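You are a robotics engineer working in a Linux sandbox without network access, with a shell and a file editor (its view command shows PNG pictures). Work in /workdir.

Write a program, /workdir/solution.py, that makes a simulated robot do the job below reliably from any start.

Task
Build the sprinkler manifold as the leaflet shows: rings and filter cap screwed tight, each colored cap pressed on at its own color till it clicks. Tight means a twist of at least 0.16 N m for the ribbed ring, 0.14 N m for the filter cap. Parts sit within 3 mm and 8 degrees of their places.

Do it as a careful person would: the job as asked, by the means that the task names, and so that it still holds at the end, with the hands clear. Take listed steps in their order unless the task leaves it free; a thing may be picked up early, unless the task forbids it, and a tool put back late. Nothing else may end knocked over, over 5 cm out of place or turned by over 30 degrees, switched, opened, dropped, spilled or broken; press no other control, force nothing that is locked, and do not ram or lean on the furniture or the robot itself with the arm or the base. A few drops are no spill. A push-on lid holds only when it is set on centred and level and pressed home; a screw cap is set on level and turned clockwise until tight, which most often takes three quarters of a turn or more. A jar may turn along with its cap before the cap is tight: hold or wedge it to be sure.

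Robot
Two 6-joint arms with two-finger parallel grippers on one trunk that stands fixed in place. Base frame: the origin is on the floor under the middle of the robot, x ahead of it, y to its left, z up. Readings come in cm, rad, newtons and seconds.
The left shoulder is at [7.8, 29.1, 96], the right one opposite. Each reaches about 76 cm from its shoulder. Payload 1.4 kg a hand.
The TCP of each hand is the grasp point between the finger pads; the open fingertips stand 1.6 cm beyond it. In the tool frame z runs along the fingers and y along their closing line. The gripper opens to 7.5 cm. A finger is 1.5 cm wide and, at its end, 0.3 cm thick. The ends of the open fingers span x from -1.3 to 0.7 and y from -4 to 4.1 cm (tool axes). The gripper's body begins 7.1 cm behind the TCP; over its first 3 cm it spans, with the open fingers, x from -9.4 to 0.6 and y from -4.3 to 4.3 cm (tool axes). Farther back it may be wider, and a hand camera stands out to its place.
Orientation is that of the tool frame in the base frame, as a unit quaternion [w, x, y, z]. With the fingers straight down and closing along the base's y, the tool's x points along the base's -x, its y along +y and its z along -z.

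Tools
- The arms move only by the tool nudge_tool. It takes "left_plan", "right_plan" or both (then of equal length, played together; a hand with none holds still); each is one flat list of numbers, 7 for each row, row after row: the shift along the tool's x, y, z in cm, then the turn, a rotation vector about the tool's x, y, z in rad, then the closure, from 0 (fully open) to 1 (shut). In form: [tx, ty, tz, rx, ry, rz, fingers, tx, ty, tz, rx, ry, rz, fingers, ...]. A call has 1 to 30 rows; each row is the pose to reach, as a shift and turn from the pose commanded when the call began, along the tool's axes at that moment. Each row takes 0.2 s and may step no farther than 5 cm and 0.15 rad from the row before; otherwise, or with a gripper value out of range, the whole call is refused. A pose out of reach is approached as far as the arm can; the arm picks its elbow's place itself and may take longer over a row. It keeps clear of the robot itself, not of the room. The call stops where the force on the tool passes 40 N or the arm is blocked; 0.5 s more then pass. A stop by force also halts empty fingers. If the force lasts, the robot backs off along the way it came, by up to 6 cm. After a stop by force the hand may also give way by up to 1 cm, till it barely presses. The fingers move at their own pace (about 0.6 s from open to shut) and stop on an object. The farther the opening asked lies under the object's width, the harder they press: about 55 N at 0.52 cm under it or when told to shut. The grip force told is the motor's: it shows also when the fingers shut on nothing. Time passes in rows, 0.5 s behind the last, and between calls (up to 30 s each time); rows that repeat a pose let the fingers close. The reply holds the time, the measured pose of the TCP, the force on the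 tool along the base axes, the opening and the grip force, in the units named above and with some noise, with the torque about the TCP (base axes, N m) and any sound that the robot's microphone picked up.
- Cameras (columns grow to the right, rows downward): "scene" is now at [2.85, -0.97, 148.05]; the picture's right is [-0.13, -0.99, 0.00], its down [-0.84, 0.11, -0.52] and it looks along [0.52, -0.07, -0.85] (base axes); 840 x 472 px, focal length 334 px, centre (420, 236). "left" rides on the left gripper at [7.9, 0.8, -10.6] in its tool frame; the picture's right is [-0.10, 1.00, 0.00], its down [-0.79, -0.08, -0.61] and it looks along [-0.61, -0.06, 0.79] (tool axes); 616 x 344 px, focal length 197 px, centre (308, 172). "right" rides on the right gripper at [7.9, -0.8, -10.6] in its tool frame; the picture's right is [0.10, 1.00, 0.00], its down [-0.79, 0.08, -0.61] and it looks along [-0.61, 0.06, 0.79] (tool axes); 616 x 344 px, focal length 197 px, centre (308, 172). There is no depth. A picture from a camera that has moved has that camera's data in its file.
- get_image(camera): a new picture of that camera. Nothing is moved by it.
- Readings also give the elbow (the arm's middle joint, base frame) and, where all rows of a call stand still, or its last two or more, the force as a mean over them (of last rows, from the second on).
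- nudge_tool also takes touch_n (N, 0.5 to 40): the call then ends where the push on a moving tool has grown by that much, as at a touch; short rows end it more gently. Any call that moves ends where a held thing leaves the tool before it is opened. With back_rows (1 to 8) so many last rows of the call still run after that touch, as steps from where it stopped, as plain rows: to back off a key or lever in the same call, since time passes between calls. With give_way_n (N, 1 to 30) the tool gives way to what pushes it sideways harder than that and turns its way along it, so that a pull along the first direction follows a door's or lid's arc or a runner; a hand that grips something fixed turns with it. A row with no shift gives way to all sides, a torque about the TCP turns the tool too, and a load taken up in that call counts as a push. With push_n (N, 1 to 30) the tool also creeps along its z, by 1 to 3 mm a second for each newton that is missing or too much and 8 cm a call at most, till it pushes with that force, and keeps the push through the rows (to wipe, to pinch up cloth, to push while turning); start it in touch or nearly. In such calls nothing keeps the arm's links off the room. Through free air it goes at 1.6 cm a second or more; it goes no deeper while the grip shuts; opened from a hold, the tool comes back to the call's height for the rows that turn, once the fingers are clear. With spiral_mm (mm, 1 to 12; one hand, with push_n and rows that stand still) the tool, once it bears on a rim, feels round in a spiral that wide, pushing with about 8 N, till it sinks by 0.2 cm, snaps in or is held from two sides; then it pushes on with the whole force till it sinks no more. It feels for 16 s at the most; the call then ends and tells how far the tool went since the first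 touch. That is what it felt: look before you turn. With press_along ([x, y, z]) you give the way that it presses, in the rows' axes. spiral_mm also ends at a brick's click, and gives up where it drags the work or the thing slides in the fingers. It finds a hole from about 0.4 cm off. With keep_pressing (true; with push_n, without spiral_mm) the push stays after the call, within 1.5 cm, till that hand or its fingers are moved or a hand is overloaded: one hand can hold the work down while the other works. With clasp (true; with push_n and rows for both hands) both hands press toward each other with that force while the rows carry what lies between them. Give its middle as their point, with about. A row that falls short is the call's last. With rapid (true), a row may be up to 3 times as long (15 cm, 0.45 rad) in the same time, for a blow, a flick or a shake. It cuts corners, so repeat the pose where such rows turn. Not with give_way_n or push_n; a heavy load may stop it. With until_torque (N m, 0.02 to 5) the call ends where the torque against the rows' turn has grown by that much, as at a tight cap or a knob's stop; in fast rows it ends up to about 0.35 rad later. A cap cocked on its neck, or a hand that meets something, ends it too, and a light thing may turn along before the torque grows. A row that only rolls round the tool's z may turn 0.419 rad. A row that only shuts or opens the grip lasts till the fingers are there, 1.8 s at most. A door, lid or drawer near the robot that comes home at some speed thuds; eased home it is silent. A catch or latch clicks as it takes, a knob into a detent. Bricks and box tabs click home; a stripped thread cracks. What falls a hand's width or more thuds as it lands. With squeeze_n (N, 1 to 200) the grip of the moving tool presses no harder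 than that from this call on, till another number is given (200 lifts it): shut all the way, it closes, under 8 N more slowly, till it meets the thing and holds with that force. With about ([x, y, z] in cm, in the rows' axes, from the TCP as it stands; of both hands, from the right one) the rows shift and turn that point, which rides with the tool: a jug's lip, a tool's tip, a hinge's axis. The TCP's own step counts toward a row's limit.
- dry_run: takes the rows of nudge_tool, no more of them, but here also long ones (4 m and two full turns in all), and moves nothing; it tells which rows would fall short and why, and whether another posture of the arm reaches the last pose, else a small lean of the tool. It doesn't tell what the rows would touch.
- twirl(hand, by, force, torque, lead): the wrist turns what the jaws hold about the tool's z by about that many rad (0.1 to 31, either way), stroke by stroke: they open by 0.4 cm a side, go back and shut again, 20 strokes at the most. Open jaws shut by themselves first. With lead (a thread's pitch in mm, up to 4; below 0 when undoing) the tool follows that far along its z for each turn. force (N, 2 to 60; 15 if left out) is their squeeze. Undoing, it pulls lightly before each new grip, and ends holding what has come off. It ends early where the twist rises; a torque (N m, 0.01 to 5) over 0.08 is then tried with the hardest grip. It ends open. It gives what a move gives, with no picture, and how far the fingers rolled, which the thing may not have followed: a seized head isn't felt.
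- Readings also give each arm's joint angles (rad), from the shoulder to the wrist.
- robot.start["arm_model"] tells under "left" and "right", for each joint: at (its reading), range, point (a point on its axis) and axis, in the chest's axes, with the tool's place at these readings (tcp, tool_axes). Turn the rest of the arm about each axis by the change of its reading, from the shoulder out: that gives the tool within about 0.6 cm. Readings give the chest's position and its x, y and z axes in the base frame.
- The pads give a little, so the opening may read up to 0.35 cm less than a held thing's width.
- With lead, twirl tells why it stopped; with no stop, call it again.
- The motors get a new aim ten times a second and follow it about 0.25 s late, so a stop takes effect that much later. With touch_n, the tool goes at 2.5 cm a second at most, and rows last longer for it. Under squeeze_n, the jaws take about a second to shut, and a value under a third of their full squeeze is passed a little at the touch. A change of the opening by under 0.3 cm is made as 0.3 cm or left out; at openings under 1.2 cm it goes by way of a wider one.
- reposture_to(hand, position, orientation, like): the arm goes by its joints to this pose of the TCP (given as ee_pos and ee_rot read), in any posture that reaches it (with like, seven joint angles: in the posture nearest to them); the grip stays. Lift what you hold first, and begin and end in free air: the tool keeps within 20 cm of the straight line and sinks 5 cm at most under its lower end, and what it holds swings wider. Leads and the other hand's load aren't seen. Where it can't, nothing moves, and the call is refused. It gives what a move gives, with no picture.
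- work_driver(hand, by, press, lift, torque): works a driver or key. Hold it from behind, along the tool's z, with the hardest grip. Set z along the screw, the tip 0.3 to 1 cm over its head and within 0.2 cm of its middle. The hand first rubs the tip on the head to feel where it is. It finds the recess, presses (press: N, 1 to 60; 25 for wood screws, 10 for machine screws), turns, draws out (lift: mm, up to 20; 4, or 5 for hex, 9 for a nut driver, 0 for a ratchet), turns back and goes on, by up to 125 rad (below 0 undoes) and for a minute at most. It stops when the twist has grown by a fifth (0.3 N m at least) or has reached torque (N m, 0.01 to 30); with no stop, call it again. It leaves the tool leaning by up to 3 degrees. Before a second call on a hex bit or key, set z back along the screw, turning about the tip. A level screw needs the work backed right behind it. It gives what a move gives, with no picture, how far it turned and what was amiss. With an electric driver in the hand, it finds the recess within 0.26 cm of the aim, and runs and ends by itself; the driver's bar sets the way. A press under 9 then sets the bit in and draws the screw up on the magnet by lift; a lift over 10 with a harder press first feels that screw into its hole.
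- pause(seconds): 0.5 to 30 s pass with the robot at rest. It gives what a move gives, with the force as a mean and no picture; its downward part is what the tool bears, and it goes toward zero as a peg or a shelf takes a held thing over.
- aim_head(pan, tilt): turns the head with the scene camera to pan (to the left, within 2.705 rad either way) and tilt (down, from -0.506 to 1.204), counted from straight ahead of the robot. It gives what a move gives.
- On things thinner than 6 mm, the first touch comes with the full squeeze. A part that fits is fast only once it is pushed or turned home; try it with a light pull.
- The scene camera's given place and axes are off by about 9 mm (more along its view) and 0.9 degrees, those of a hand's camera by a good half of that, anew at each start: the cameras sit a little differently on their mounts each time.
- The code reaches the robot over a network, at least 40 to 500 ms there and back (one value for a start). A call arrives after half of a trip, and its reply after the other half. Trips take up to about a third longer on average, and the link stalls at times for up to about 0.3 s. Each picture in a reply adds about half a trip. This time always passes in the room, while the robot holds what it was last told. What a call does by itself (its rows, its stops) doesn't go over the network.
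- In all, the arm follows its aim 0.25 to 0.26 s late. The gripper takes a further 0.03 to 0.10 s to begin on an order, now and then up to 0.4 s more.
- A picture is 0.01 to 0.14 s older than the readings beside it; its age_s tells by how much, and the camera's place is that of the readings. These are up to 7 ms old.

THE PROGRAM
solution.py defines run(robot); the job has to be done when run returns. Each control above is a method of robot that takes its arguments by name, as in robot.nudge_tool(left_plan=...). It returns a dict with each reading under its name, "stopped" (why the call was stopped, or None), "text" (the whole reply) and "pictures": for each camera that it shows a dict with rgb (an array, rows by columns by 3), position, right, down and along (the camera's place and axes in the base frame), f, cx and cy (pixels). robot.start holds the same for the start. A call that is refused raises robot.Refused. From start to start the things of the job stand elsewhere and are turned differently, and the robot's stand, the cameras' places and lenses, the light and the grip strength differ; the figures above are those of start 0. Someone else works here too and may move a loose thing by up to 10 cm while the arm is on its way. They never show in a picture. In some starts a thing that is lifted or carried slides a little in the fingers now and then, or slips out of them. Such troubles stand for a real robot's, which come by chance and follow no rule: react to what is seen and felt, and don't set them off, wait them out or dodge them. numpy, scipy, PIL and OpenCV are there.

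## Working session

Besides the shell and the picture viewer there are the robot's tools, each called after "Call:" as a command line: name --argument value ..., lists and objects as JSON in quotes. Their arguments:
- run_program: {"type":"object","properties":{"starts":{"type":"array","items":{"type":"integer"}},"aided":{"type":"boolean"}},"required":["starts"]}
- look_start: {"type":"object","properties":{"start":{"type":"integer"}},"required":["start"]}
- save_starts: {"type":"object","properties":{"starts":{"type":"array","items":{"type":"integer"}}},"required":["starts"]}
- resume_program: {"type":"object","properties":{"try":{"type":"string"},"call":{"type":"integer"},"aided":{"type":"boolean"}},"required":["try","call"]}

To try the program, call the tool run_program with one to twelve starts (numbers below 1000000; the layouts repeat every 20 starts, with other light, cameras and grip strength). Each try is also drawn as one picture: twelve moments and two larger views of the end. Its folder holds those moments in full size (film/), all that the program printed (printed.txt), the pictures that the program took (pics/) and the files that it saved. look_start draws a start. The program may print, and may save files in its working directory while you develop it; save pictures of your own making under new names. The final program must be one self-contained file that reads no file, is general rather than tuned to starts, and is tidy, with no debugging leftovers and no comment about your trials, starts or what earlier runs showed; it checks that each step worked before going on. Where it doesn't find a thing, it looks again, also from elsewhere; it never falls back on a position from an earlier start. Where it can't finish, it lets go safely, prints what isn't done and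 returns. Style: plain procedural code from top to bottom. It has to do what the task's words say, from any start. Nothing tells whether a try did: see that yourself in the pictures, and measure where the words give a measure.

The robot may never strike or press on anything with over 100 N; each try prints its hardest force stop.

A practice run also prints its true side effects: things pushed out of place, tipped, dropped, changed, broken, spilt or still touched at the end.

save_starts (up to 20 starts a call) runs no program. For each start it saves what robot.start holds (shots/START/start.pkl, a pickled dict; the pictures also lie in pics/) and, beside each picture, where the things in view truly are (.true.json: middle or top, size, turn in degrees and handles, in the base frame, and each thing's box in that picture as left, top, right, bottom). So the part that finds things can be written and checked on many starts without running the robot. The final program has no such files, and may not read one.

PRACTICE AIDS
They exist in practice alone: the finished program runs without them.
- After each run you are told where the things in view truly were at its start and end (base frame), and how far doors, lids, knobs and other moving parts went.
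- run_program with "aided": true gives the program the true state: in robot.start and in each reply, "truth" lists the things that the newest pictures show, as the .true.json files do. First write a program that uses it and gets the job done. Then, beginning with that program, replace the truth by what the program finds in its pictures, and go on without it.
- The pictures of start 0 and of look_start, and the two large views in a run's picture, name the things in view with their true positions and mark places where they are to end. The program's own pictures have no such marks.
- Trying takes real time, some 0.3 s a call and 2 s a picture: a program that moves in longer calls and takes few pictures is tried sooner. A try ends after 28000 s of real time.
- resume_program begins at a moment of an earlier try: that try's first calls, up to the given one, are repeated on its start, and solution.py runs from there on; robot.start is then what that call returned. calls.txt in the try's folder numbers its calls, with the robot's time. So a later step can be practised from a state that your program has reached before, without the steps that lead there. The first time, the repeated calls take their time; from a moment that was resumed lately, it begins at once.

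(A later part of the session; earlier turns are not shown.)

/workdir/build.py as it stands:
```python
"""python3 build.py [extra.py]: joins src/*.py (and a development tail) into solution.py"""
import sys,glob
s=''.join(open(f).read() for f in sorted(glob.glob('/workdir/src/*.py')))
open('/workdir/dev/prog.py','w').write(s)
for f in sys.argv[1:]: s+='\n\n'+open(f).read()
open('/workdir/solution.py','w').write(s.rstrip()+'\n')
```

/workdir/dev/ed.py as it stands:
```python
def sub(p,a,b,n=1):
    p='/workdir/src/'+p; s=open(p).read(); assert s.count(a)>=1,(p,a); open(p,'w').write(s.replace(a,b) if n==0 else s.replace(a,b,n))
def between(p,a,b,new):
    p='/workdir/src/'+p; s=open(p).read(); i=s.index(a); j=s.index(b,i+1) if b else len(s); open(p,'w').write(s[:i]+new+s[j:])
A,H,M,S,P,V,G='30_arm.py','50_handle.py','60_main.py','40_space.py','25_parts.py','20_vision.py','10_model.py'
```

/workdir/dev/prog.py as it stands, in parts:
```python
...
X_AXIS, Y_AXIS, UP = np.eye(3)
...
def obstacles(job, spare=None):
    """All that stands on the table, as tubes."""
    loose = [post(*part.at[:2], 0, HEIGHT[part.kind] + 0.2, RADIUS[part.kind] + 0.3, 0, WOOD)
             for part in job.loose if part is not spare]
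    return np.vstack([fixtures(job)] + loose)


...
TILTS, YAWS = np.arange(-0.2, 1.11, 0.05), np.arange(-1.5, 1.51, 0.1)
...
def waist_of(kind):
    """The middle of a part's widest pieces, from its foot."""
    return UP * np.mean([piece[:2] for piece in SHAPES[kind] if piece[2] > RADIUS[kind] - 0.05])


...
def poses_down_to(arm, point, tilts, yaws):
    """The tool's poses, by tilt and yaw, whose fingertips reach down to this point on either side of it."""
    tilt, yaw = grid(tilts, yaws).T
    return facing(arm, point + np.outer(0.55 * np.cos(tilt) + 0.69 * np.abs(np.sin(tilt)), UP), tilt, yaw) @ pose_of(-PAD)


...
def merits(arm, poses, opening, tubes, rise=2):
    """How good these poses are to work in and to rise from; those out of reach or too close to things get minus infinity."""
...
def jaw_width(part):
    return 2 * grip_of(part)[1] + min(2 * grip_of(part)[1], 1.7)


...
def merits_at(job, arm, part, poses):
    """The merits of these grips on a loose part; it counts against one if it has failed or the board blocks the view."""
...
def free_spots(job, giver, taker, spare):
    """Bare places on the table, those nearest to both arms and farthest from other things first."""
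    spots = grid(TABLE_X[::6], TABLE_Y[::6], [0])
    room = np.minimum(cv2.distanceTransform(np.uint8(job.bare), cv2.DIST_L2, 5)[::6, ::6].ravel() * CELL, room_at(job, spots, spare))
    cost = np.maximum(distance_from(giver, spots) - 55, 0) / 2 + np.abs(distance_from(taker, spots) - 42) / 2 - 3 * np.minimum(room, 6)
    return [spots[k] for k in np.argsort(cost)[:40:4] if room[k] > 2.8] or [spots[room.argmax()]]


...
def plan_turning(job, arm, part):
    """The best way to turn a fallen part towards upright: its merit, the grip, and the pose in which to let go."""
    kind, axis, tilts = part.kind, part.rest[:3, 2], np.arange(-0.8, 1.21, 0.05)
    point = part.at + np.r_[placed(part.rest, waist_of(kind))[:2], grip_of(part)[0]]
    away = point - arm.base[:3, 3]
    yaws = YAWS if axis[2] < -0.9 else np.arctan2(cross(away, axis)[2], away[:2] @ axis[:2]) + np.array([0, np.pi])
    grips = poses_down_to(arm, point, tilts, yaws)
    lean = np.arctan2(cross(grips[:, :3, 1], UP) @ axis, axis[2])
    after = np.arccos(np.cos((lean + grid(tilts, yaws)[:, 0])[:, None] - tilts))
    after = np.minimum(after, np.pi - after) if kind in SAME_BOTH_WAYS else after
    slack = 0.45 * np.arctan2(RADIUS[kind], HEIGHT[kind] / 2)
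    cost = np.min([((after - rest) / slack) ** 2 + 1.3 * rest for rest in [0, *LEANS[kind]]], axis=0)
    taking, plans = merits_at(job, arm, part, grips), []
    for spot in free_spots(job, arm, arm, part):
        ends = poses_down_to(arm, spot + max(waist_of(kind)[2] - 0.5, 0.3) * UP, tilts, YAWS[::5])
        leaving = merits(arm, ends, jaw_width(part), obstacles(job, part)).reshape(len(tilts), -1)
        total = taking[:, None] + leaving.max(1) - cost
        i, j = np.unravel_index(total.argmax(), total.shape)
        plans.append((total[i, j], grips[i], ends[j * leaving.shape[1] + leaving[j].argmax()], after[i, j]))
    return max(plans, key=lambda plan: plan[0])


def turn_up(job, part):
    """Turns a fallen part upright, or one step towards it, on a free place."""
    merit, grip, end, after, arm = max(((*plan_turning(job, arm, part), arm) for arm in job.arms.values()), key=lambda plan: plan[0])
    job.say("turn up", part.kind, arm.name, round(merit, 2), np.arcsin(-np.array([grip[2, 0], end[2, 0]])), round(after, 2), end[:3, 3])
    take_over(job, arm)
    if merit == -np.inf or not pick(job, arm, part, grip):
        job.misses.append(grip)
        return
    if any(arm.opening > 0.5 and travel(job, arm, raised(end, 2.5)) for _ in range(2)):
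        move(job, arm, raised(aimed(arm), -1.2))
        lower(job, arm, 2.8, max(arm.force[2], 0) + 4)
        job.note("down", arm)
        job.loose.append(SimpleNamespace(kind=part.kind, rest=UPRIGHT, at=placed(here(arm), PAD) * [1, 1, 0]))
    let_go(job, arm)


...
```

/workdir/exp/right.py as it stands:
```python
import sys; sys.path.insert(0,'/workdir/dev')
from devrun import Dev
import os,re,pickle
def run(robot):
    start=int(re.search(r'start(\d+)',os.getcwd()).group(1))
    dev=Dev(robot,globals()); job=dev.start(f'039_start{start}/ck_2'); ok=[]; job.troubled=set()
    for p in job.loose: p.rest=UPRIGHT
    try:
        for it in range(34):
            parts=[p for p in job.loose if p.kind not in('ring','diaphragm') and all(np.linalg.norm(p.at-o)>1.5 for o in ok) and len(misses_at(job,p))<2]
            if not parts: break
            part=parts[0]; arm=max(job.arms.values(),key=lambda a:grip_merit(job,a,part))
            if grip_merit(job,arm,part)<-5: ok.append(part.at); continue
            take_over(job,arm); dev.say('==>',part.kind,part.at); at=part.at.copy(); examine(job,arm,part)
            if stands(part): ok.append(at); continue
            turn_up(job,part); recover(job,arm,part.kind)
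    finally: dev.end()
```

```bash
cd /workdir; grep -v "stock\|route\|renew\|recover" runs/046_start103/notes.txt | cut -c1-150 | head -130
```

```text
379 ==> bonnet [ 1.97 43.78  0.  ]
385 examined bonnet 3 [0. 0. 1.] 3.736990950869976 [2.32 2.33 3.74]
386 ==> red cap [-13.56 -12.93   0.  ]
392 examined red cap 3 [0. 0. 1.] 3.6263762094109024 [3.08 3.14 3.63]
393 ==> bonnet [-12.74  30.85   0.  ]
399 examined bonnet 3 [0. 0. 1.] 3.7328839823564617 [2.31 2.41 3.73]
399 ==> bonnet [ 9.36 44.19  0.  ]
405 examined bonnet 3 [0. 0. 1.] 3.642347384334843 [2.21 2.33 3.64]
406 ==> yellow cap [-13.25 -10.     0.  ]
412 examined yellow cap 3 [ 0.  0. -1.] 3.199204724016918 [3.01 3.2  3.57]
412 turn up yellow cap right -0.2 [-0.55  0.9 ] 1.69 [-13.07 -42.41   1.84]
414 table yellow cap [-13.32  -9.85   1.35] d [-0.07 -0.1  -0.01] [-0. -0.  0.] 48 0.44
419 table yellow cap [-13.35  -9.86   1.38] d [-0.03 -0.    0.02] [ 0. -0.  0.] 61 0.51
424 table yellow cap [-13.36  -9.84   1.35] d [-0.01  0.02 -0.01] [-0. -0.  0.] 66 0.5
427 held yellow cap [-13.45  -9.94   3.24] d [-0.01 -0.07 -0.06] [-0.4  0.  -0. ] 68 0.68
437 down [-12.75 -42.76   1.15] F [-3.  3.  7.] tilt 0.9
441 ==> blue cap [-17.75 -21.     0.  ]
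447 examined blue cap 3 [-0.26  0.97  0.  ] 3.044692574896295 [3.42 3.48 3.61]
447 turn up blue cap right 1.6 [-0.55  0.9 ] 0.12 [-17.48 -46.83   1.84]
449 table blue cap [-17.63 -21.31   0.96] d [ 0.01 -0.14 -0.  ] [ 0.   0.  -5.9] 93 0.97
454 table blue cap [-17.63 -21.29   0.98] d [-0.    0.02  0.02] [-0.  -0.  -6.2] 126 0.96
459 table blue cap [-17.71 -21.37   0.99] d [-0.07 -0.07  0.03] [-0.  -0.  -6.7] 124 0.97
462 held blue cap [-17.72 -21.23   2.97] d [-0.04  0.06  0.07] [-0.4 -0.1 -0.1] 50 0.98
475 down [-16.75 -47.85   0.42] F [-1.  2.  5.] tilt 0.94
479 ==> blue cap [-15.88 -48.53   0.  ]
485 examined blue cap 3 [0. 0. 1.] 3.7803030303030307 [3.08 3.1  3.78]
485 ==> coil [  6.86 -26.54   0.  ]
491 examined coil 3 [0. 0. 1.] 4.007136879962967 [0.97 1.13 4.01]
491 ==> yellow cap [-11.4  -42.74   0.  ]
497 examined yellow cap 3 [ 0.71 -0.71  0.  ] 3.0769821113872724 [3.07 3.08 3.42]
497 turn up yellow cap right 0.87 [0. 0.] 1.57 [ -9.5 -37.    1.9]
499 table yellow cap [-12.59 -42.3    0.97] d [ 0.02 -0.08  0.01] [-0.  -0.  -1.6] 78 0.78
507 touch yellow cap 0.03 [ 2. -2.  9.] -0.02 0.0
510 table yellow cap [-12.54 -42.31   0.97] d [ 0.07 -0.02  0.01] [-0.  -0.  -1.2] 121 0.9
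515 table yellow cap [-12.5  -42.28   1.01] d [0.04 0.03 0.05] [-0.  -0.  -1.6] 112 0.75
520 table yellow cap [-12.47 -42.27   0.99] d [0.03 0.03 0.03] [-0.  -0.  -1.7] 112 0.75
523 held yellow cap [-12.76 -42.33   2.58] d [-0.03  0.01  0.04] [-1.2 -1.2 -0.1] 90 0.95
532 down [-10.2  -36.6    0.86] F [ 1. -1.  6.] tilt 0.0
536 ==> yellow cap [ -9. -37.   0.]
542 examined yellow cap 3 [ 0.87 -0.5   0.  ] 3.035936760425985 [3.1  3.15 3.25]
542 turn up yellow cap right 0.88 [0. 0.] 1.57 [-15.5 -40.    1.9]
544 table yellow cap [ -9.77 -36.59   0.99] d [ 0.03 -0.03  0.03] [ 0.   0.  -1.7] 64 0.64
553 touch yellow cap -0.14 [ 3. -2.  7.] -0.14 0.0
558 table yellow cap [ -9.64 -36.52   0.95] d [ 0.05  0.06 -0.01] [-0.  -0.  -4.8] 109 0.81
563 table yellow cap [ -9.64 -36.51   0.99] d [-0.01  0.    0.03] [-0.  -0.  -6.5] 112 0.75
566 held yellow cap [ -9.75 -36.67   2.78] d [ 0.2  -0.11  0.16] [-0.9 -1.5 -0. ] 91 0.97
575 down [-16.35 -39.71   0.95] F [-0.  1.  7.] tilt 0.0
579 ==> yellow cap [-15.25 -40.25   0.  ]
585 examined yellow cap 3 [ 0.71 -0.71  0.  ] 2.993292702716226 [3.05 3.1  3.35]
585 turn up yellow cap right 1.1 [-0.25  0.9 ] 0.42 [ -8.65 -38.     1.84]
587 table yellow cap [-16.45 -39.56   0.97] d [0.06 0.03 0.01] [ 0.   0.  -2.6] 28 0.48
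593 touch yellow cap 0.14 [ 1. -1.  6.] -0.01 0.25
598 table yellow cap [-16.39 -39.57   0.95] d [ 0.09 -0.02 -0.01] [ 0.   0.  -1.7] 85 0.89
603 table yellow cap [-16.32 -39.53   1.  ] d [0.07 0.02 0.04] [ 0.   0.  -4.7] 88 0.7
606 held yellow cap [-16.65 -39.58   2.55] d [-0.04 -0.01  0.05] [-0.5 -0.5 -0.1] 65 0.89
617 down [ -7.95 -38.74   0.48] F [-2.  1.  5.] tilt 0.92
621 ==> yellow cap [ -7.5  -38.75   0.  ]
627 examined yellow cap 3 [0. 0. 1.] 3.2840909090909087 [3.06 3.07 3.28]
628 ==> filter cap [ 1.67 24.99  0.  ]
634 examined filter cap 3 [ 0.  0. -1.] 2.961179268493443 [2.49 2.96 4.06]
634 turn up filter cap right -0.13 [ 0.95 -0.55] 1.64 [-18.9  -41.87   2.55]
638 table filter cap [ 1.19 24.59  3.02] d [ 0.09 -0.02  0.08] [-0.1  0.   7.2] 227 0.92
643 table filter cap [ 1.31 24.63  2.88] d [ 0.07  0.01 -0.06] [-0.1  0.1 -0. ] 222 0.91
646 table filter cap [ 1.35 24.67  2.85] d [ 0.06  0.05 -0.09] [-0. -0.  0.] 131 0.89
651 table filter cap [ 1.32 24.68  2.95] d [-0.01  0.02  0.01] [-0.  -0.  -0.1] 128 0.86
656 table filter cap [ 1.3  24.74  2.96] d [-0.03  0.07  0.02] [-0.  -0.  -0.2] 129 0.87
659 held filter cap [ 1.12 24.7   4.44] d [ 0.03  0.01 -0.01] [-0.   0.1 -0. ] 84 0.89
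666 down [-19.49 -42.36   2.7 ] F [-4. -1.  9.] tilt 0.57
670 ==> spring [-20.41 -12.56   0.  ]
676 examined spring 3 [0. 0. 1.] 4.241658040027605 [2.85 2.94 4.24]
676 ==> filter cap [-17.43 -42.96   0.  ]
682 examined filter cap 3 [0.71 0.71 0.  ] 2.713347292187493 [2.86 3.21 3.49]
682 turn up filter cap right 1.93 [-0.6  0.9] 0.07 [ -2.64 -43.99   2.36]
684 table filter cap [-18.94 -43.14   2.69] d [ 0.14 -0.09  0.47] [ 0.  -0.  -2.3] 118 0.91
689 table filter cap [-18.93 -43.12   2.29] d [0.02 0.02 0.07] [-0.   0.  -2.4] 122 0.85
694 table filter cap [-18.92 -43.13   2.24] d [ 0.01 -0.01  0.02] [ 0.  -0.  -2.3] 118 0.8
698 table filter cap [-18.94 -43.12   2.23] d [-0.01  0.01  0.01] [ 0.  -0.  -2.5] 116 0.78
703 table filter cap [-18.96 -43.16   2.24] d [-0.03 -0.04  0.02] [ 0.  -0.  -2.4] 127 0.86
706 held filter cap [-19.16 -43.15   3.78] d [-0.05 -0.05 -0.08] [ 0.3 -0.3 -0.3] 83 0.98
717 down [ -1.72 -44.87   0.33] F [-3.  3.  6.] tilt 0.92
721 ==> filter cap [ -0.87 -44.78   0.  ]
727 examined filter cap 3 [0. 0. 1.] 3.398145184959738 [2.71 2.75 3.4 ]
727 ==> coil [ -4.97 -30.31   0.  ]
733 examined coil 3 [1. 0. 0.] 1.7055421296587694 [2.1  3.2  3.37]
733 turn up coil right 1.86 [ 0.9  -0.65] 0.02 [-13.54 -38.07   2.62]
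735 table coil [ -5.61 -31.18   1.4 ] d [0.33 0.05 0.06] [-0.   0.   7.4] 186 0.77 T [43.2, -50.2] -0.1 90
740 table coil [ -5.54 -31.12   1.34] d [0.08 0.06 0.  ] [-0.   0.   7.4] 180 0.8 T [43.2, -50.2] -0.1 90
745 table coil [ -5.52 -31.09   1.36] d [0.07 0.05 0.03] [ 0.  -0.   7.6] 135 0.9 T [43.2, -50.2] -0.1 90
749 table coil [ -5.54 -31.13   1.32] d [ 0.06 -0.03 -0.02] [ 0.  -0.   7.3] 133 0.83 T [43.2, -50.2] -0.1 90
754 table coil [ -5.54 -31.09   1.33] d [ 0.03  0.03 -0.01] [ 0.  -0.   7.3] 132 0.83 T [43.2, -50.2] -0.1 90
757 held coil [ -5.87 -30.76   2.84] d [ 0.08 -0.01  0.04] [0.  0.5 0.3] 146 0.84 T [43.1, -49.9] 1.4 90
765 down [-14.79 -38.7    3.29] F [0. 1. 4.] tilt 0.67
769 ==> coil [-14.34 -38.72   0.  ]
775 examined coil 3 [0. 0. 1.] 3.9367565125734076 [0.9  0.9  3.94]
775 ==> coil [-16.37 -28.43   0.  ]
781 examined coil 3 [0.26 0.97 0.  ] 1.9104428440341108 [2.1  2.6  3.71]
781 turn up coil right 1.9 [-0.65  0.9 ] 0.02 [ -4.23 -32.12   2.46]
784 table coil [-16.56 -30.84   1.37] d [ 0.03 -0.04  0.03] [ 0.  -0.   3.6] 173 0.88 T [31.2, -49.0] -0.5 90
787 table coil [-16.65 -30.95   1.4 ] d [-0.07 -0.12  0.06] [-0.   0.   2.5] 196 0.82 T [31.2, -49.0] -0.5 90
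792 table coil [-16.63 -30.94   1.4 ] d [0.01 0.   0.06] [ 0.  -0.   2.7] 224 0.82 T [31.2, -49.0] -0.5 90
797 table coil [-16.62 -30.9    1.35] d [0.02 0.04 0.01] [-0.   0.   2.6] 224 0.83 T [31.2, -49.0] -0.5 90
802 table coil [-16.6  -30.87   1.37] d [0.03 0.05 0.03] [-0.   0.   2.5] 226 0.83 T [31.2, -49.0] -0.5 90
805 held coil [-16.88 -30.95   2.96] d [ 0.01 -0.03 -0.05] [-0.2  0.1  0. ] 148 0.99 T [31.0, -49.0] 1.0 90
816 down [ -3.14 -32.79   0.09] F [-2.  1.  4.] tilt 0.93
820 ==> coil [ -2.64 -32.66   0.  ]
826 examined coil 3 [0. 0. 1.] 3.954037126377552 [1.05 1.1  3.95]
826 ==> screen [ 8.98 16.5   0.  ]
832 examined screen 3 [1. 0. 0.] 1.4658564237551803 [2.21 2.4  3.04]
832 turn up screen left -inf [-0.8 -0.8] 1.57 [-0.55 53.75  3.85]
834 ==> screen [ 8.98 16.5   0.  ]
840 examined screen 3 [1. 0. 0.] 1.4115051862102952 [2.2  2.42 2.97]
840 turn up screen left -inf [-0.8 -0.8] 1.57 [-0.55 53.75  3.85]
842 ==> screen [ 9.   16.28  0.  ]
848 examined screen 3 [1. 0. 0.] 1.5216516494951353 [2.21 2.45 2.86]
848 turn up screen left -inf [-0.8 -0.8] 1.57 [-0.55 53.75  3.85]
850 ==> screen [ 9.  16.5  0. ]
856 examined screen 3 [1. 0. 0.] 1.3853038865662919 [2.24 2.42 2.96]
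856 turn up screen left -inf [-0.8 -0.8] 1.57 [-0.55 53.75  3.85]
858 ==> screen [ 8.98 16.28  0.  ]
864 examined screen 3 [1. 0. 0.] 1.4867216093873317 [2.21 2.5  2.77]
864 turn up screen right -1.23 [0.45 0.45] 1.57 [ -9.9  -29.29   3.98]
866 table screen [ 7.32 16.25  1.37] d [-0.66 -0.09  0.15] [ 0.  -0.   0.8] 145 0.51 T [56.3, -3.2] 0.9 89
871 table screen [ 6.85 15.9   2.  ] d [-0.62 -0.32  0.78] [ 0.  -0.   1.7] 228 0.68 T [56.3, -3.2] 0.9 89
876 table screen [ 7.01 15.93  1.54] d [-0.42  0.01  0.32] [ 0.  -0.   3.3] 173 0.81 T [56.3, -3.2] 0.9 89
881 table screen [ 7.03 15.93  1.45] d [-0.3  -0.01  0.23] [ 0.  -0.   3.5] 168 0.84 T [56.3, -3.2] 0.9 89
886 table screen [ 6.95 15.98  1.42] d [-0.34  0.04  0.2 ] [ 0.  -0.   3.5] 163 0.81 T [56.3, -3.2] 0.9 89
889 ==> screen [ 9.  16.5  0. ]
895 examined screen 3 [1. 0. 0.] 1.4671171189046113 [2.22 2.45 2.86]
895 turn up screen left -inf [-0.8 -0.8] 1.57 [-0.55 53.75  3.85]
897 ==> screen [ 9.  16.5  0. ]
```

```bash
cd /workdir/dev; python3 - <<'EOF'
from ed import *
between(M,'    taking, plans = merits_at(','def turn_up','''    # A part that is left lying is easiest to turn further when it lies across the arm.
    across = 0.6 * np.multiply.outer(np.sin(after), np.sin(YAWS[::5])) ** 2
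    worth, plans = (merits_at(job, arm, part, grips)[:, None] - cost)[..., None] + across, []
    for spot in free_spots(job, arm, arm, part):
        ends = poses_down_to(arm, spot + max(waist_of(kind)[2] - 0.5, 0.3) * UP, tilts, YAWS[::5])
        total = worth.reshape(len(grips), -1) + merits(arm, ends, jaw_width(part), obstacles(job, part))
        i, j = np.unravel_index(total.argmax(), total.shape)
        plans.append((total[i, j], grips[i], ends[j]))
    return max(plans, key=lambda plan: plan[0])


''')
sub(M,'merit, grip, end, after, arm = max','merit, grip, end, arm = max')
sub(M,' round(after, 2), end',' end')
EOF
cd ..; sed -i "s/p.kind not in('ring','diaphragm') and/p.kind in (('spring',) if start<200 else ('bonnet','screen','red cap','filter cap','spring')) and/; s/turn_up(job,part); recover/tries.append(at); ok+=[at]*(sum(np.linalg.norm(at-t)<1 for t in tries)>1); turn_up(job,part); recover/; s/ok=\[\];/ok=[]; tries=[];/" exp/right.py; python3 build.py exp/right.py
```

```text
(no output)
```

Call:
resume_program --try "039_start103" --call 379 --aided true

```text
start 103: the program crashed; ended at 637 s after 12 calls; force stops 0; side effects: none; picture: runs/047_start103/film.png
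truly, at the start (base frame, cm): valve diaphragm middle [37.5, 5.1, 74.8], turned -114.0 degrees; valve spring middle [31.7, 5.0, 74.8], turned -53.0 degrees; valve bonnet middle [33.9, 13.7, 75.3], turned 163.0 degrees; solenoid coil middle [32.3, -45.8, 75.5], turned 41.0 degrees; valve diaphragm middle [32.4, -11.2, 74.8], turned 54.0 degrees; valve spring middle [30.8, -19.1, 74.8], turned -88.0 degrees; valve bonnet middle [55.4, 27.2, 75.3], turned 150.0 degrees; solenoid coil middle [39.9, -52.7, 75.5], turned -86.0 degrees; valve diaphragm middle [74.4, 8.9, 74.8], turned 23.0 degrees; valve spring middle [27.3, -34.2, 74.8], turned 167.0 degrees; valve bonnet middle [53.1, 15.7, 75.3], turned -16.0 degrees; solenoid coil middle [54.4, -48.8, 75.5], turned 50.0 degrees; filter screen middle [60.7, -5.1, 76.8], turned -86.0 degrees; ribbed ring middle [43.6, -43.4, 74.7], turned -26.0 degrees; red zone cap middle [33.7, -29.9, 74.7], turned 52.0 degrees; ribbed ring middle [59.2, -40.1, 74.7], turned 68.0 degrees
truly, at the end (base frame, cm): valve diaphragm middle [37.5, 6.9, 74.8], turned -115.0 degrees; valve spring middle [29.5, 5.6, 74.9], turned -53.0 degrees; valve bonnet middle [34.7, 11.3, 75.3], turned 156.0 degrees; solenoid coil middle [31.2, -49.0, 75.4], turned -12.0 degrees; valve bonnet middle [56.8, 24.7, 75.3], turned 155.0 degrees; solenoid coil middle [43.2, -50.2, 75.4], turned -83.0 degrees; valve diaphragm middle [74.4, 8.9, 74.8], turned 23.0 degrees; valve bonnet middle [49.4, 24.2, 75.3], turned -15.0 degrees; solenoid coil middle [54.2, -45.7, 75.5], turned 51.0 degrees; filter screen middle [56.3, -3.2, 76.4], turned -87.0 degrees; ribbed ring middle [43.6, -41.5, 74.7], turned -27.0 degrees; red zone cap middle [33.7, -32.1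, 74.7], turned 51.0 degrees; ribbed ring middle [60.4, -38.2, 74.7], turned 67.0 degrees; blue zone cap middle [29.6, -39.9, 74.9], turned -172.0 degrees; ribbed ring middle [53.3, -55.5, 74.7], turned -27.0 degrees; filter cap middle [48.8, 5.5, 75.5], turned -3.0 degrees
wall 22 cpu 2 t 636.1
Traceback (most recent call last):
  File "solution.py", line 1825, in run
    tries.append(at); ok+=[at]*(sum(np.linalg.norm(at-t)<1 for t in tries)>1); turn_up(job,part); recover(job,arm,part.kind)
                          ~~~~^^~~~~~~~~~~~~~~~~~~~~~~~~~~~~~~~~~~~~~~~~~~~~~
TypeError: can't multiply sequence by non-int of type 'numpy.bool'
```

Call:
resume_program --try "039_start203" --call 391 --aided true

```text
start 203: the program crashed; ended at 722 s after 12 calls; force stops 0; side effects: sv cap yellow on the floor; picture: runs/048_start203/film.png
truly, at the start (base frame, cm): valve diaphragm middle [37.5, 5.1, 74.8], turned -114.0 degrees; valve spring middle [31.7, 5.0, 74.8], turned -53.0 degrees; valve bonnet middle [33.9, 13.7, 75.3], turned 163.0 degrees; solenoid coil middle [32.3, -45.8, 75.5], turned 41.0 degrees; valve diaphragm middle [32.4, -11.2, 74.8], turned 54.0 degrees; valve spring middle [30.8, -19.1, 74.8], turned -88.0 degrees; valve bonnet middle [55.4, 27.2, 75.3], turned 150.0 degrees; solenoid coil middle [39.9, -52.7, 75.5], turned -86.0 degrees; valve diaphragm middle [74.4, 8.9, 74.8], turned 23.0 degrees; valve spring middle [27.3, -34.2, 74.8], turned 167.0 degrees; valve bonnet middle [53.1, 15.7, 75.3], turned -16.0 degrees; solenoid coil middle [54.4, -48.8, 75.5], turned 50.0 degrees; filter screen middle [60.7, -5.1, 76.8], turned -86.0 degrees; ribbed ring middle [43.6, -43.4, 74.7], turned -26.0 degrees; red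 zone cap middle [33.7, -29.9, 74.7], turned 52.0 degrees; ribbed ring middle [59.2, -40.1, 74.7], turned 68.0 degrees
truly, at the end (base frame, cm): 
wall 21 cpu 4 t 721.7
Traceback (most recent call last):
  File "solution.py", line 1825, in run
    tries.append(at); ok+=[at]*(sum(np.linalg.norm(at-t)<1 for t in tries)>1); turn_up(job,part); recover(job,arm,part.kind)
                          ~~~~^^~~~~~~~~~~~~~~~~~~~~~~~~~~~~~~~~~~~~~~~~~~~~~
TypeError: can't multiply sequence by non-int of type 'numpy.bool'
```

```bash
cd /workdir; cat runs/047_start103/notes.txt runs/048_start203/notes.txt | grep -v "stock\|route\|renew\|recover\|==>" | awk '$2=="table"{t=t" "$(NF>22?NF-5:NF); next} {if(t)print "   table",t; t=""; print}' | cut -c1-120 | head -130
```

```text
385 examined spring 3 [0. 0. 1.] 4.408031400966184 [2.71 2.76 4.41]
391 examined spring 3 [0.87 0.5  0.  ] 2.8979533350015956 [2.94 3.59 3.6 ]
397 examined bonnet 3 [0. 0. 1.] 3.6141692877782563 [2.1  2.11 3.61]
403 examined bonnet 3 [ 0.  0. -1.] 2.704349899140433 [2.42 2.7  3.35]
```

```bash
cd /workdir && ls && cat exp/right.py && wc -l src/*.py
```

```text
build.py
dev
exp
keep
mm.py
pics
release.py
runs
shots
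solution.py
src
src_old1
src_old2
start0
import sys; sys.path.insert(0,'/workdir/dev')
from devrun import Dev
import os,re,pickle
def run(robot):
    start=int(re.search(r'start(\d+)',os.getcwd()).group(1))
    dev=Dev(robot,globals()); job=dev.start(f'039_start{start}/ck_2'); ok=[]; tries=[]; job.troubled=set()
    for p in job.loose: p.rest=UPRIGHT
    try:
        for it in range(34):
            parts=[p for p in job.loose if p.kind in (('spring',) if start<200 else ('bonnet','screen','red cap','filter cap','spring')) and all(np.linalg.norm(p.at-o)>1.5 for o in ok) and len(misses_at(job,p))<2]
            if not parts: break
            part=parts[0]; arm=max(job.arms.values(),key=lambda a:grip_merit(job,a,part))
            if grip_merit(job,arm,part)<-5: ok.append(part.at); continue
            take_over(job,arm); dev.say('==>',part.kind,part.at); at=part.at.copy(); examine(job,arm,part)
            if stands(part): ok.append(at); continue
            tries.append(at); ok+=[at]*(sum(np.linalg.norm(at-t)<1 for t in tries)>1); turn_up(job,part); recover(job,arm,part.kind)
    finally: dev.end()
  164 src/10_model.py
  210 src/20_vision.py
  149 src/25_parts.py
  260 src/30_arm.py
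  115 src/40_space.py
  564 src/50_handle.py
  345 src/60_main.py
 1807 total
```

```bash
cd /workdir && cat src/60_main.py
```

```text
# ---------------------------------------------------------------- getting to know the place

def begin(robot):
    head = make_view(robot.start["pictures"]["scene"])
    given = pose_of(head.C, head.R)
    find_board(head)
    board = given @ inv(pose_of(head.C, head.R))
    room = inv(pose_of(board[:3, 3], spin(UP, turn_of(board[:3, :3])[2])))
    arms = {name: make_arm(name, robot.start, room) for name in SIDES}
    job = SimpleNamespace(robot=robot, arms=arms, head=pose_of(head.C, head.R), built=[], loose=[], walls=[], misses=[], sounds=[],
                          troubled=set())
    job.room, job.note, job.say, job.event = room, *[lambda *a, **k: None] * 3
    return job


def head_view(job):
    for arm in job.arms.values():
        park(job, arm)
    view = make_view(job.robot.get_image(camera="scene")["pictures"]["scene"])
    view.C, view.R = job.head[:3, 3], job.head[:3, :3]
    fit_camera(view, board_tubes(job), np.zeros(3), spread(1.0, 0.01), (3, 2, 2))
    return view


def learn_arm(job, arm):
    """Looks at the board from several sides to learn how the arm and its camera truly stand."""
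    target, fits = np.array([0, 4.0 * SIDES[arm.name], 3]), []
    take_over(job, arm)
    for back, height, tilt, yaw, opening in ((14, 22, 0.3, 0, 7.5), (16, 19, 0.5, 0.45, 5), (16, 19, 0.5, -0.45, 3),
                                             (3, 16, 0.15, 0, 6), (24, 15, 0.65, 0, 4), (0, 17, 0.6, 0.1, 2)):
        pose = facing(arm, target * [1, 1, 0] + height * UP, tilt, yaw)
        pose[:3, 3] -= back * unit(-pose[:3, 0] * [1, 1, 0])
        arm.closure = 1 - opening / FULL_OPENING
        travel(job, arm, drawn_in(arm, drawn_in(arm, pose)))
        picture = take_picture(job, arm)
        fits.append(fit_mount(arm, picture))
        good = [fit.mount for fit in fits if fit.count > max(other.count for other in fits) - 12]
        arm.mount = moved(arm.given_mount, np.median(motion_between(arm.given_mount, np.array(good)), axis=0))
        sight_board(job, arm, placed_view(arm, picture))
    job.say("learned", arm.name, len(arm.sightings), np.degrees(arm.errors[6:12]).round(1), [m.count for m in fits], (arm.given_mount[:3, :3].T @ (arm.mount - arm.given_mount)[:3, 3]).round(2))


def take_over(job, arm):
    """Clears the way for this arm."""
    for other in job.arms.values():
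        if other is not arm:
            park(job, other)


def is_bare(bare, places):
    cells = np.rint((places[..., :2] - [TABLE_X[0], TABLE_Y[0]]) / CELL).astype(int)
    return bare[cells[..., 0].clip(0, len(TABLE_X) - 1), cells[..., 1].clip(0, len(TABLE_Y) - 1)]


def survey(job):
    """Brings the bare cells of the table and the list of loose parts up to date by a picture of the head; gives that."""
    view, tubes = head_view(job), board_tubes(job)
    _, wood, job.bare = survey_table(table_mask(view, tubes))
    surroundings = cv2.morphologyEx(np.uint8(~wood_like(view.rgb, wood)), cv2.MORPH_OPEN, np.ones((33, 33)))
    table = SimpleNamespace(**{**vars(view), "hidden": cv2.dilate(surroundings, np.ones((5, 5)))})
    front = TABLE_X[np.argmax(job.bare.mean(1) > 0.5)]
    found = [match for match in detect(table, tubes) if front + 0.5 < match.at[0] < 34 and abs(match.at[1]) < 64]
    hidden = [part for part in job.loose if is_bare(job.bare, part.at + rim(0, UP, 0.5 * RADIUS[part.kind])).mean() < 0.7]
    job.loose = found
    job.loose += [part for part in hidden if room_at(job, part.at) > RADIUS[part.kind]]
    job.say("stock", [(p.kind, *p.at[:2].round().astype(int).tolist()) for p in job.loose])
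    return view


def leaflet_wall(job):
    """The leaflet as a row of leaning posts, on the line behind the board at which the bare table ends."""
    x, y, slope = grid(np.arange(12, 34, 0.5), np.arange(-20, 21), np.arange(-0.3, 0.31, 0.04)).T[:, :, None]
    along = np.arange(-21, 22, 1.5)
    lines = np.stack([x + slope * along, y + along], -1)
    scores = is_bare(job.bare, lines - [1.2, 0]).mean(1) - is_bare(job.bare, lines).mean(1)
    return [tube((x + 1, y, 0), unit(UP + 0.5 * X_AXIS), 30, 1.2, 0, WHITE) for x, y in lines[scores.argmax()]]


def zone_names(view):
    """The colours of the labels in front of the valves."""
    labels = [grid([-9.3, -8.1], y + np.arange(-2.7, 2.8, 0.3), [PLATE_TOP]) for y in VALVE_Y]
    seen = tones(np.median(sample(view.rgb, project(view, labels)), axis=1))
    return min(permutations(ZONE_COLOURS), key=lambda names: np.linalg.norm(seen - tones(np.array([ZONE_COLOURS[n] for n in names]))))


def leaflet_steps(zones):
    """Each part with how it is fitted, the place of its foot, the height at which it goes in, and that which clears all."""
    def step(kind, fit, x, y, seat, entry, clear=None):
        return SimpleNamespace(kind=kind, fit=fit, at=np.array([x, y, seat]), entry=entry, clear=clear or entry,
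                               rise=(clear or entry) - seat + 1.2)

    steps = [step("screen", put_in, CUP_X, FILTER_Y, 2.3, 6.14)]
    steps += [step("diaphragm", put_in, CUP_X, y, CUP_FLOOR, CUP_TOP - 0.1) for y in VALVE_Y]
    steps += [step("spring", put_in, CUP_X, y, CUP_FLOOR + 0.3, CUP_FLOOR + 1.53) for y in VALVE_Y]
    steps += [step("bonnet", put_in, CUP_X, y, CUP_TOP - 0.46, CUP_TOP, CUP_FLOOR + 1.9) for y in VALVE_Y]
    steps += [step("filter cap", screw_on, CUP_X, FILTER_Y, 5.3, 6.1, 8.0)]
    steps += [step("ring", screw_on, CUP_X, y, 5.45, 6.1, 8.2) for y in VALVE_Y]
    steps += [step("coil", put_in, STEM_X, y, STEM_FOOT, STEM_TOP) for y in VALVE_Y]
    steps += [step(name + " cap", press_on, STEM_X, y, 7.85, STEM_TOP) for name, y in zip(zones, VALVE_Y)]
    return steps


# ---------------------------------------------------------------- fetching a part

def candidates(job, kind):
    """The plainest loose parts of this kind, as many as there can be, but for those that close looks have not borne out."""
    parts = [part for part in job.loose if part.kind == kind and len(misses_at(job, part)) < 5]
    return parts[:COUNTS[kind] - sum(part.kind == kind for part in job.built)]


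def look_at_spot(job, spot):
    """A picture of this place on the table from the nearer hand; None if that has no room to take one."""
    arm = min(job.arms.values(), key=lambda arm: distance_from(arm, spot))
    poses = facing(arm, np.tile(spot, (len(TILTS), 1)), TILTS) @ pose_of([3, 0, -16])
    good = (joint_room(arm, poses) > 0.1) & (clearance(poses, hand_balls(arm, FULL_OPENING), obstacles(job)) > 2)
    if not good.any():
        return None
    take_over(job, arm)
    arm.closure = 0.0
    travel(job, arm, poses[good.argmax()])
    return look_at_board(job, arm)


def search(job, kind):
    """Looks for a part with the head, and then with the hands from place to place over the table."""
    survey(job)
    for spot in sorted(grid([-15, 0, 15], [-44, -22, 0, 22, 44], [0]), key=lambda spot: (abs(spot[1]), -spot[0])):
        view = None if candidates(job, kind) else look_at_spot(job, spot)
        for match in detect(view, fixtures(job), spot, 16) if view else ():
            if match.kind == kind and (match.share > 0.7 or room_at(job, match.at) > RADIUS[kind]):
                job.say("sought", kind, match.at, match.share)
                job.loose = [match] + [part for part in job.loose if np.linalg.norm(part.at - match.at) > 2]
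    return candidates(job, kind)


def free_spots(job, giver, taker, spare):
    """Bare places on the table, those nearest to both arms and farthest from other things first."""
    spots = grid(TABLE_X[::6], TABLE_Y[::6], [0])
    room = np.minimum(cv2.distanceTransform(np.uint8(job.bare), cv2.DIST_L2, 5)[::6, ::6].ravel() * CELL, room_at(job, spots, spare))
    cost = np.maximum(distance_from(giver, spots) - 55, 0) / 2 + np.abs(distance_from(taker, spots) - 42) / 2 - 3 * np.minimum(room, 6)
    return [spots[k] for k in np.argsort(cost)[:40:4] if room[k] > 2.8] or [spots[room.argmax()]]


def grip_merit(job, arm, part):
    return grip_merits(job, arm, part)[1].max()


def ease_at(job, arm, step):
    return merits(arm, grip_poses(arm, step.kind, step.at), 2 * GRIPS[step.kind][1] + 0.6, obstacles(job), step.rise).max()


def recover(job, arm, kind):
    """After a failed move with a part: stands what the hand still holds on the table, and looks where all things are now."""
    job.say("recover", arm.opening, arm.held and holds(arm))
    if arm.held and arm.opening > 0.5:
        move(job, arm, raised(here(arm), 1))
        set_down(job, arm, max(free_spots(job, arm, arm, None), key=lambda spot: best_carrying(job, arm, spot, 2)[1]))
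    arm.held = None
    job.troubled.add(kind)
    survey(job)


def examine(job, arm, part):
    """Looks at a part from three sides to see whether it stands or how it has fallen."""
    (poses, merit), scores, found, arm.closure = grip_merits(job, arm, part), 0, [], 0.0
    for yaw in (-0.9, 0.9, 0):
        pose = poses[np.argmax(merit - 2 * np.abs(grid(TILTS, YAWS)[:, 1] - yaw))]
        travel(job, arm, drawn_in(arm, raised(pose, 2 * RADIUS[part.kind] + 1)))
        view = look_at_board(job, arm)
        matches = match_rests(view, obstacles(job, part), part)
        if any(match.share > 0.4 for match in matches):
            fits = [fit_part(job, view, part.kind, pose_of(match.at) @ match.rest, spread(0.2, 0.002), (3, 2, 2)) for match in matches]
            gain, count, expected = np.array([(match.gain, fit.count, fit.expected) for match, fit in zip(matches, fits)]).T
            scores, found = scores + gain / gain.max() + (count - expected / 2) / (expected.max() + 1), found + [matches]
    part.rest = rests_of(part.kind)[np.argmax(scores)]
    job.say("examined", part.kind, len(found), part.rest[:3, 2], np.ravel(scores)[0], np.sort(np.ravel(scores))[-3:])
    if not stands(part):
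        part.at = np.median([matches[np.argmax(scores)].at for matches in found], axis=0)


def plan_turning(job, arm, part):
    """The best way to turn a fallen part towards upright: its merit, the grip, and the pose in which to let go."""
    kind, axis, tilts = part.kind, part.rest[:3, 2], np.arange(-0.8, 1.21, 0.05)
    point = part.at + np.r_[placed(part.rest, waist_of(kind))[:2], grip_of(part)[0]]
    away = point - arm.base[:3, 3]
    yaws = YAWS if axis[2] < -0.9 else np.arctan2(cross(away, axis)[2], away[:2] @ axis[:2]) + np.array([0, np.pi])
    grips = poses_down_to(arm, point, tilts, yaws)
    lean = np.arctan2(cross(grips[:, :3, 1], UP) @ axis, axis[2])
    after = np.arccos(np.cos((lean + grid(tilts, yaws)[:, 0])[:, None] - tilts))
    after = np.minimum(after, np.pi - after) if kind in SAME_BOTH_WAYS else after
    slack = 0.45 * np.arctan2(RADIUS[kind], HEIGHT[kind] / 2)
    cost = np.min([((after - rest) / slack) ** 2 + 1.3 * rest for rest in [0, *LEANS[kind]]], axis=0)
    # A part that is left lying is easiest to turn further when it lies across the arm.
    across = 0.6 * np.multiply.outer(np.sin(after), np.sin(YAWS[::5])) ** 2
    worth, plans = (merits_at(job, arm, part, grips)[:, None] - cost)[..., None] + across, []
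    for spot in free_spots(job, arm, arm, part):
        ends = poses_down_to(arm, spot + max(waist_of(kind)[2] - 0.5, 0.3) * UP, tilts, YAWS[::5])
        total = worth.reshape(len(grips), -1) + merits(arm, ends, jaw_width(part), obstacles(job, part))
        i, j = np.unravel_index(total.argmax(), total.shape)
        plans.append((total[i, j], grips[i], ends[j]))
    return max(plans, key=lambda plan: plan[0])


def turn_up(job, part):
    """Turns a fallen part upright, or one step towards it, on a free place."""
    merit, grip, end, arm = max(((*plan_turning(job, arm, part), arm) for arm in job.arms.values()), key=lambda plan: plan[0])
    job.say("turn up", part.kind, arm.name, round(merit, 2), np.arcsin(-np.array([grip[2, 0], end[2, 0]])), end[:3, 3])
    take_over(job, arm)
    if merit == -np.inf or not pick(job, arm, part, grip):
        job.misses.append(grip)
        return
    if any(arm.opening > 0.5 and travel(job, arm, raised(end, 2.5)) for _ in range(2)):
        move(job, arm, raised(aimed(arm), -1.2))
        lower(job, arm, 2.8, max(arm.force[2], 0) + 4)
        job.note("down", arm)
        job.loose.append(SimpleNamespace(kind=part.kind, rest=UPRIGHT, at=placed(here(arm), PAD) * [1, 1, 0]))
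    let_go(job, arm)


def take(job, arm, part, grip):
    """Takes a part, unless it turns out to have fallen and has to be turned first; tells whether it is in the hand."""
    take_over(job, arm)
    job.say("take", part.kind, arm.name, part.at, round(np.arccos(min(1, -grip[2, 2])), 2))
    if part.kind in job.troubled:
        examine(job, arm, part)
    if not stands(part):
        turn_up(job, part)
    elif pick(job, arm, part, grip):
        return True
    else:
        job.misses.append(grip)
    recover(job, arm, part.kind)
    return False


def rake_nearer(job, parts):
    """Rakes one of these parts nearer; tells whether there was a way to."""
    plans = [(*plan_rake(job, arm, part), arm, part) for part in parts for arm in job.arms.values()
             if 62 < distance_from(arm, part.at) < 82]
    merit, pose, pull, arm, part = max(plans, key=lambda plan: plan[0], default=[-np.inf] * 5)
    if merit > -np.inf:
        job.say("plan rake", merit, arm.name, part.at, pull)
        take_over(job, arm)
        if not rake(job, arm, part, pose, pull):
            job.misses.append(pose_of(part.at))
        survey(job)
    return merit > -np.inf


def bring_nearer(job, parts, taker):
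    """Moves one of these parts to where the taker can grip it well."""
    merit, arm, part = max(((grip_merit(job, arm, part), arm, part) for part in parts for arm in job.arms.values()),
                           key=lambda option: option[0])
    if merit < 0.75 + 0.2 * len(misses_at(job, part)) and min(distance_from(a, part.at) for a in job.arms.values()) > 62 and rake_nearer(job, parts):
        return
    options = [(*choose_grip(job, arm, part, spot), spot) for spot in free_spots(job, arm, taker, part)[:4]]
    grip, merit, spot = max(options, key=lambda option: option[1], default=(None, -np.inf, None))
    job.say("stage", part.kind, spot, merit)
    if merit == -np.inf:
        job.misses.append(pose_of(part.at))
    elif take(job, arm, part, grip) and not set_down(job, arm, spot):
        recover(job, arm, part.kind)


def fetch(job, step):
    """Gets a part for this step into a hand, in a grip that suits its place; gives that arm, or None."""
    ease = {name: ease_at(job, arm, step) for name, arm in job.arms.items()}
    taker, moves = job.arms[max(ease, key=ease.get)], 0
    for _ in range(14):
        parts = candidates(job, step.kind) or search(job, step.kind)
        if not parts:
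            break
        options = [(*choose_grip(job, arm, part, step.at, step.rise), arm, part) for part in parts for arm in job.arms.values()
                   if ease[arm.name] > ease[taker.name] - 0.2]
        grip, merit, arm, part = max(options, key=lambda option: option[1])
        if merit < 2 * ease[taker.name] - (0.3 if step.kind in ("spring", "ring", "filter cap") else 0.5) - 0.3 * moves:
            bring_nearer(job, parts, taker)
            moves += 1
        elif take(job, arm, part, grip):
            return arm
    return None


def clear_behind(job, steps):
    """Brings forward the parts to which the growing manifold would bar the way."""
    for k, step in {step.kind: (k, step) for k, step in enumerate(steps)}.values():
        later = SimpleNamespace(**{**vars(job), "built": steps[:k]})
        for part in candidates(job, step.kind):
            now, then = (max(grip_merit(state, arm, part) for arm in job.arms.values()) for state in (job, later))
            if then < min(now - 0.15, 0.9):
                bring_nearer(job, [part], max(job.arms.values(), key=lambda arm: ease_at(job, arm, step)))


# ---------------------------------------------------------------- the job

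def likeness(job, view, kind, foot):
    """Where a part at this place would change the picture, the share that looks more like it than like the place without it."""
    pixels = project(view, foot + HEIGHT[kind] / 2 * UP) + grid(*[np.arange(-45, 46, 1.5)] * 2)
    pixels, tubes = pixels[in_sight(view, pixels)], board_tubes(job)
    bare, full = (tones(cast(view.C, rays(view, pixels), t, BOARD_BOXES)[1]) for t in (tubes, np.vstack([tubes, part_tubes(kind, foot)])))
    seen, change = tones(sample(view.rgb, pixels[None])[0]), np.linalg.norm(full - bare, axis=1)
    seen -= np.median((seen - bare)[change == 0], axis=0)
    return (np.linalg.norm(seen - full, axis=1) < np.linalg.norm(seen - bare, axis=1))[change > 0.7].mean()


def in_place(job, arm, step):
    """Tells whether a new picture shows the part in its place, and if so enters it as built."""
    for _ in range(2):
        view = look_at_board(job, arm)
        fit = fit_part(job, view, step.kind, pose_of(step.at), spread((0.2, 0.2, 0.03), 0.002), (3, 2, 2))
        job.note("placed", arm, view, step.kind, fit)
        job.say("likeness", round(likeness(job, view, step.kind, step.at), 2))
        if likeness(job, view, step.kind, step.at) > 0.55:
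            job.built.append(SimpleNamespace(kind=step.kind, at=fit.pose[:3, 3] if step.kind == "diaphragm" else step.at))
            return True
        move(job, arm, drawn_in(arm, raised(aimed(arm), 3)))
    return False


def do_step(job, step):
    for part in job.built:
        if step.kind == "spring" and part.kind == "diaphragm" and np.linalg.norm(part.at - step.at) < 1:
            step.at[:2] = part.at[:2]
    for _ in range(4):
        arm = fetch(job, step)
        if arm is None:
            break
        if step.fit(job, arm, step) and in_place(job, arm, step):
            return True
        recover(job, arm, step.kind)
    return False


def run(robot):
    job = begin(robot)
    steps = leaflet_steps(zone_names(survey(job)))
    job.walls = leaflet_wall(job)
    for arm in job.arms.values():
        learn_arm(job, arm)
    clear_behind(job, steps)
    while steps and do_step(job, steps[0]):
        steps.pop(0)
    for arm in job.arms.values():
        park(job, arm)
    print("Not done: " + ", ".join(step.kind for step in steps) if steps else "The manifold is built.")
```

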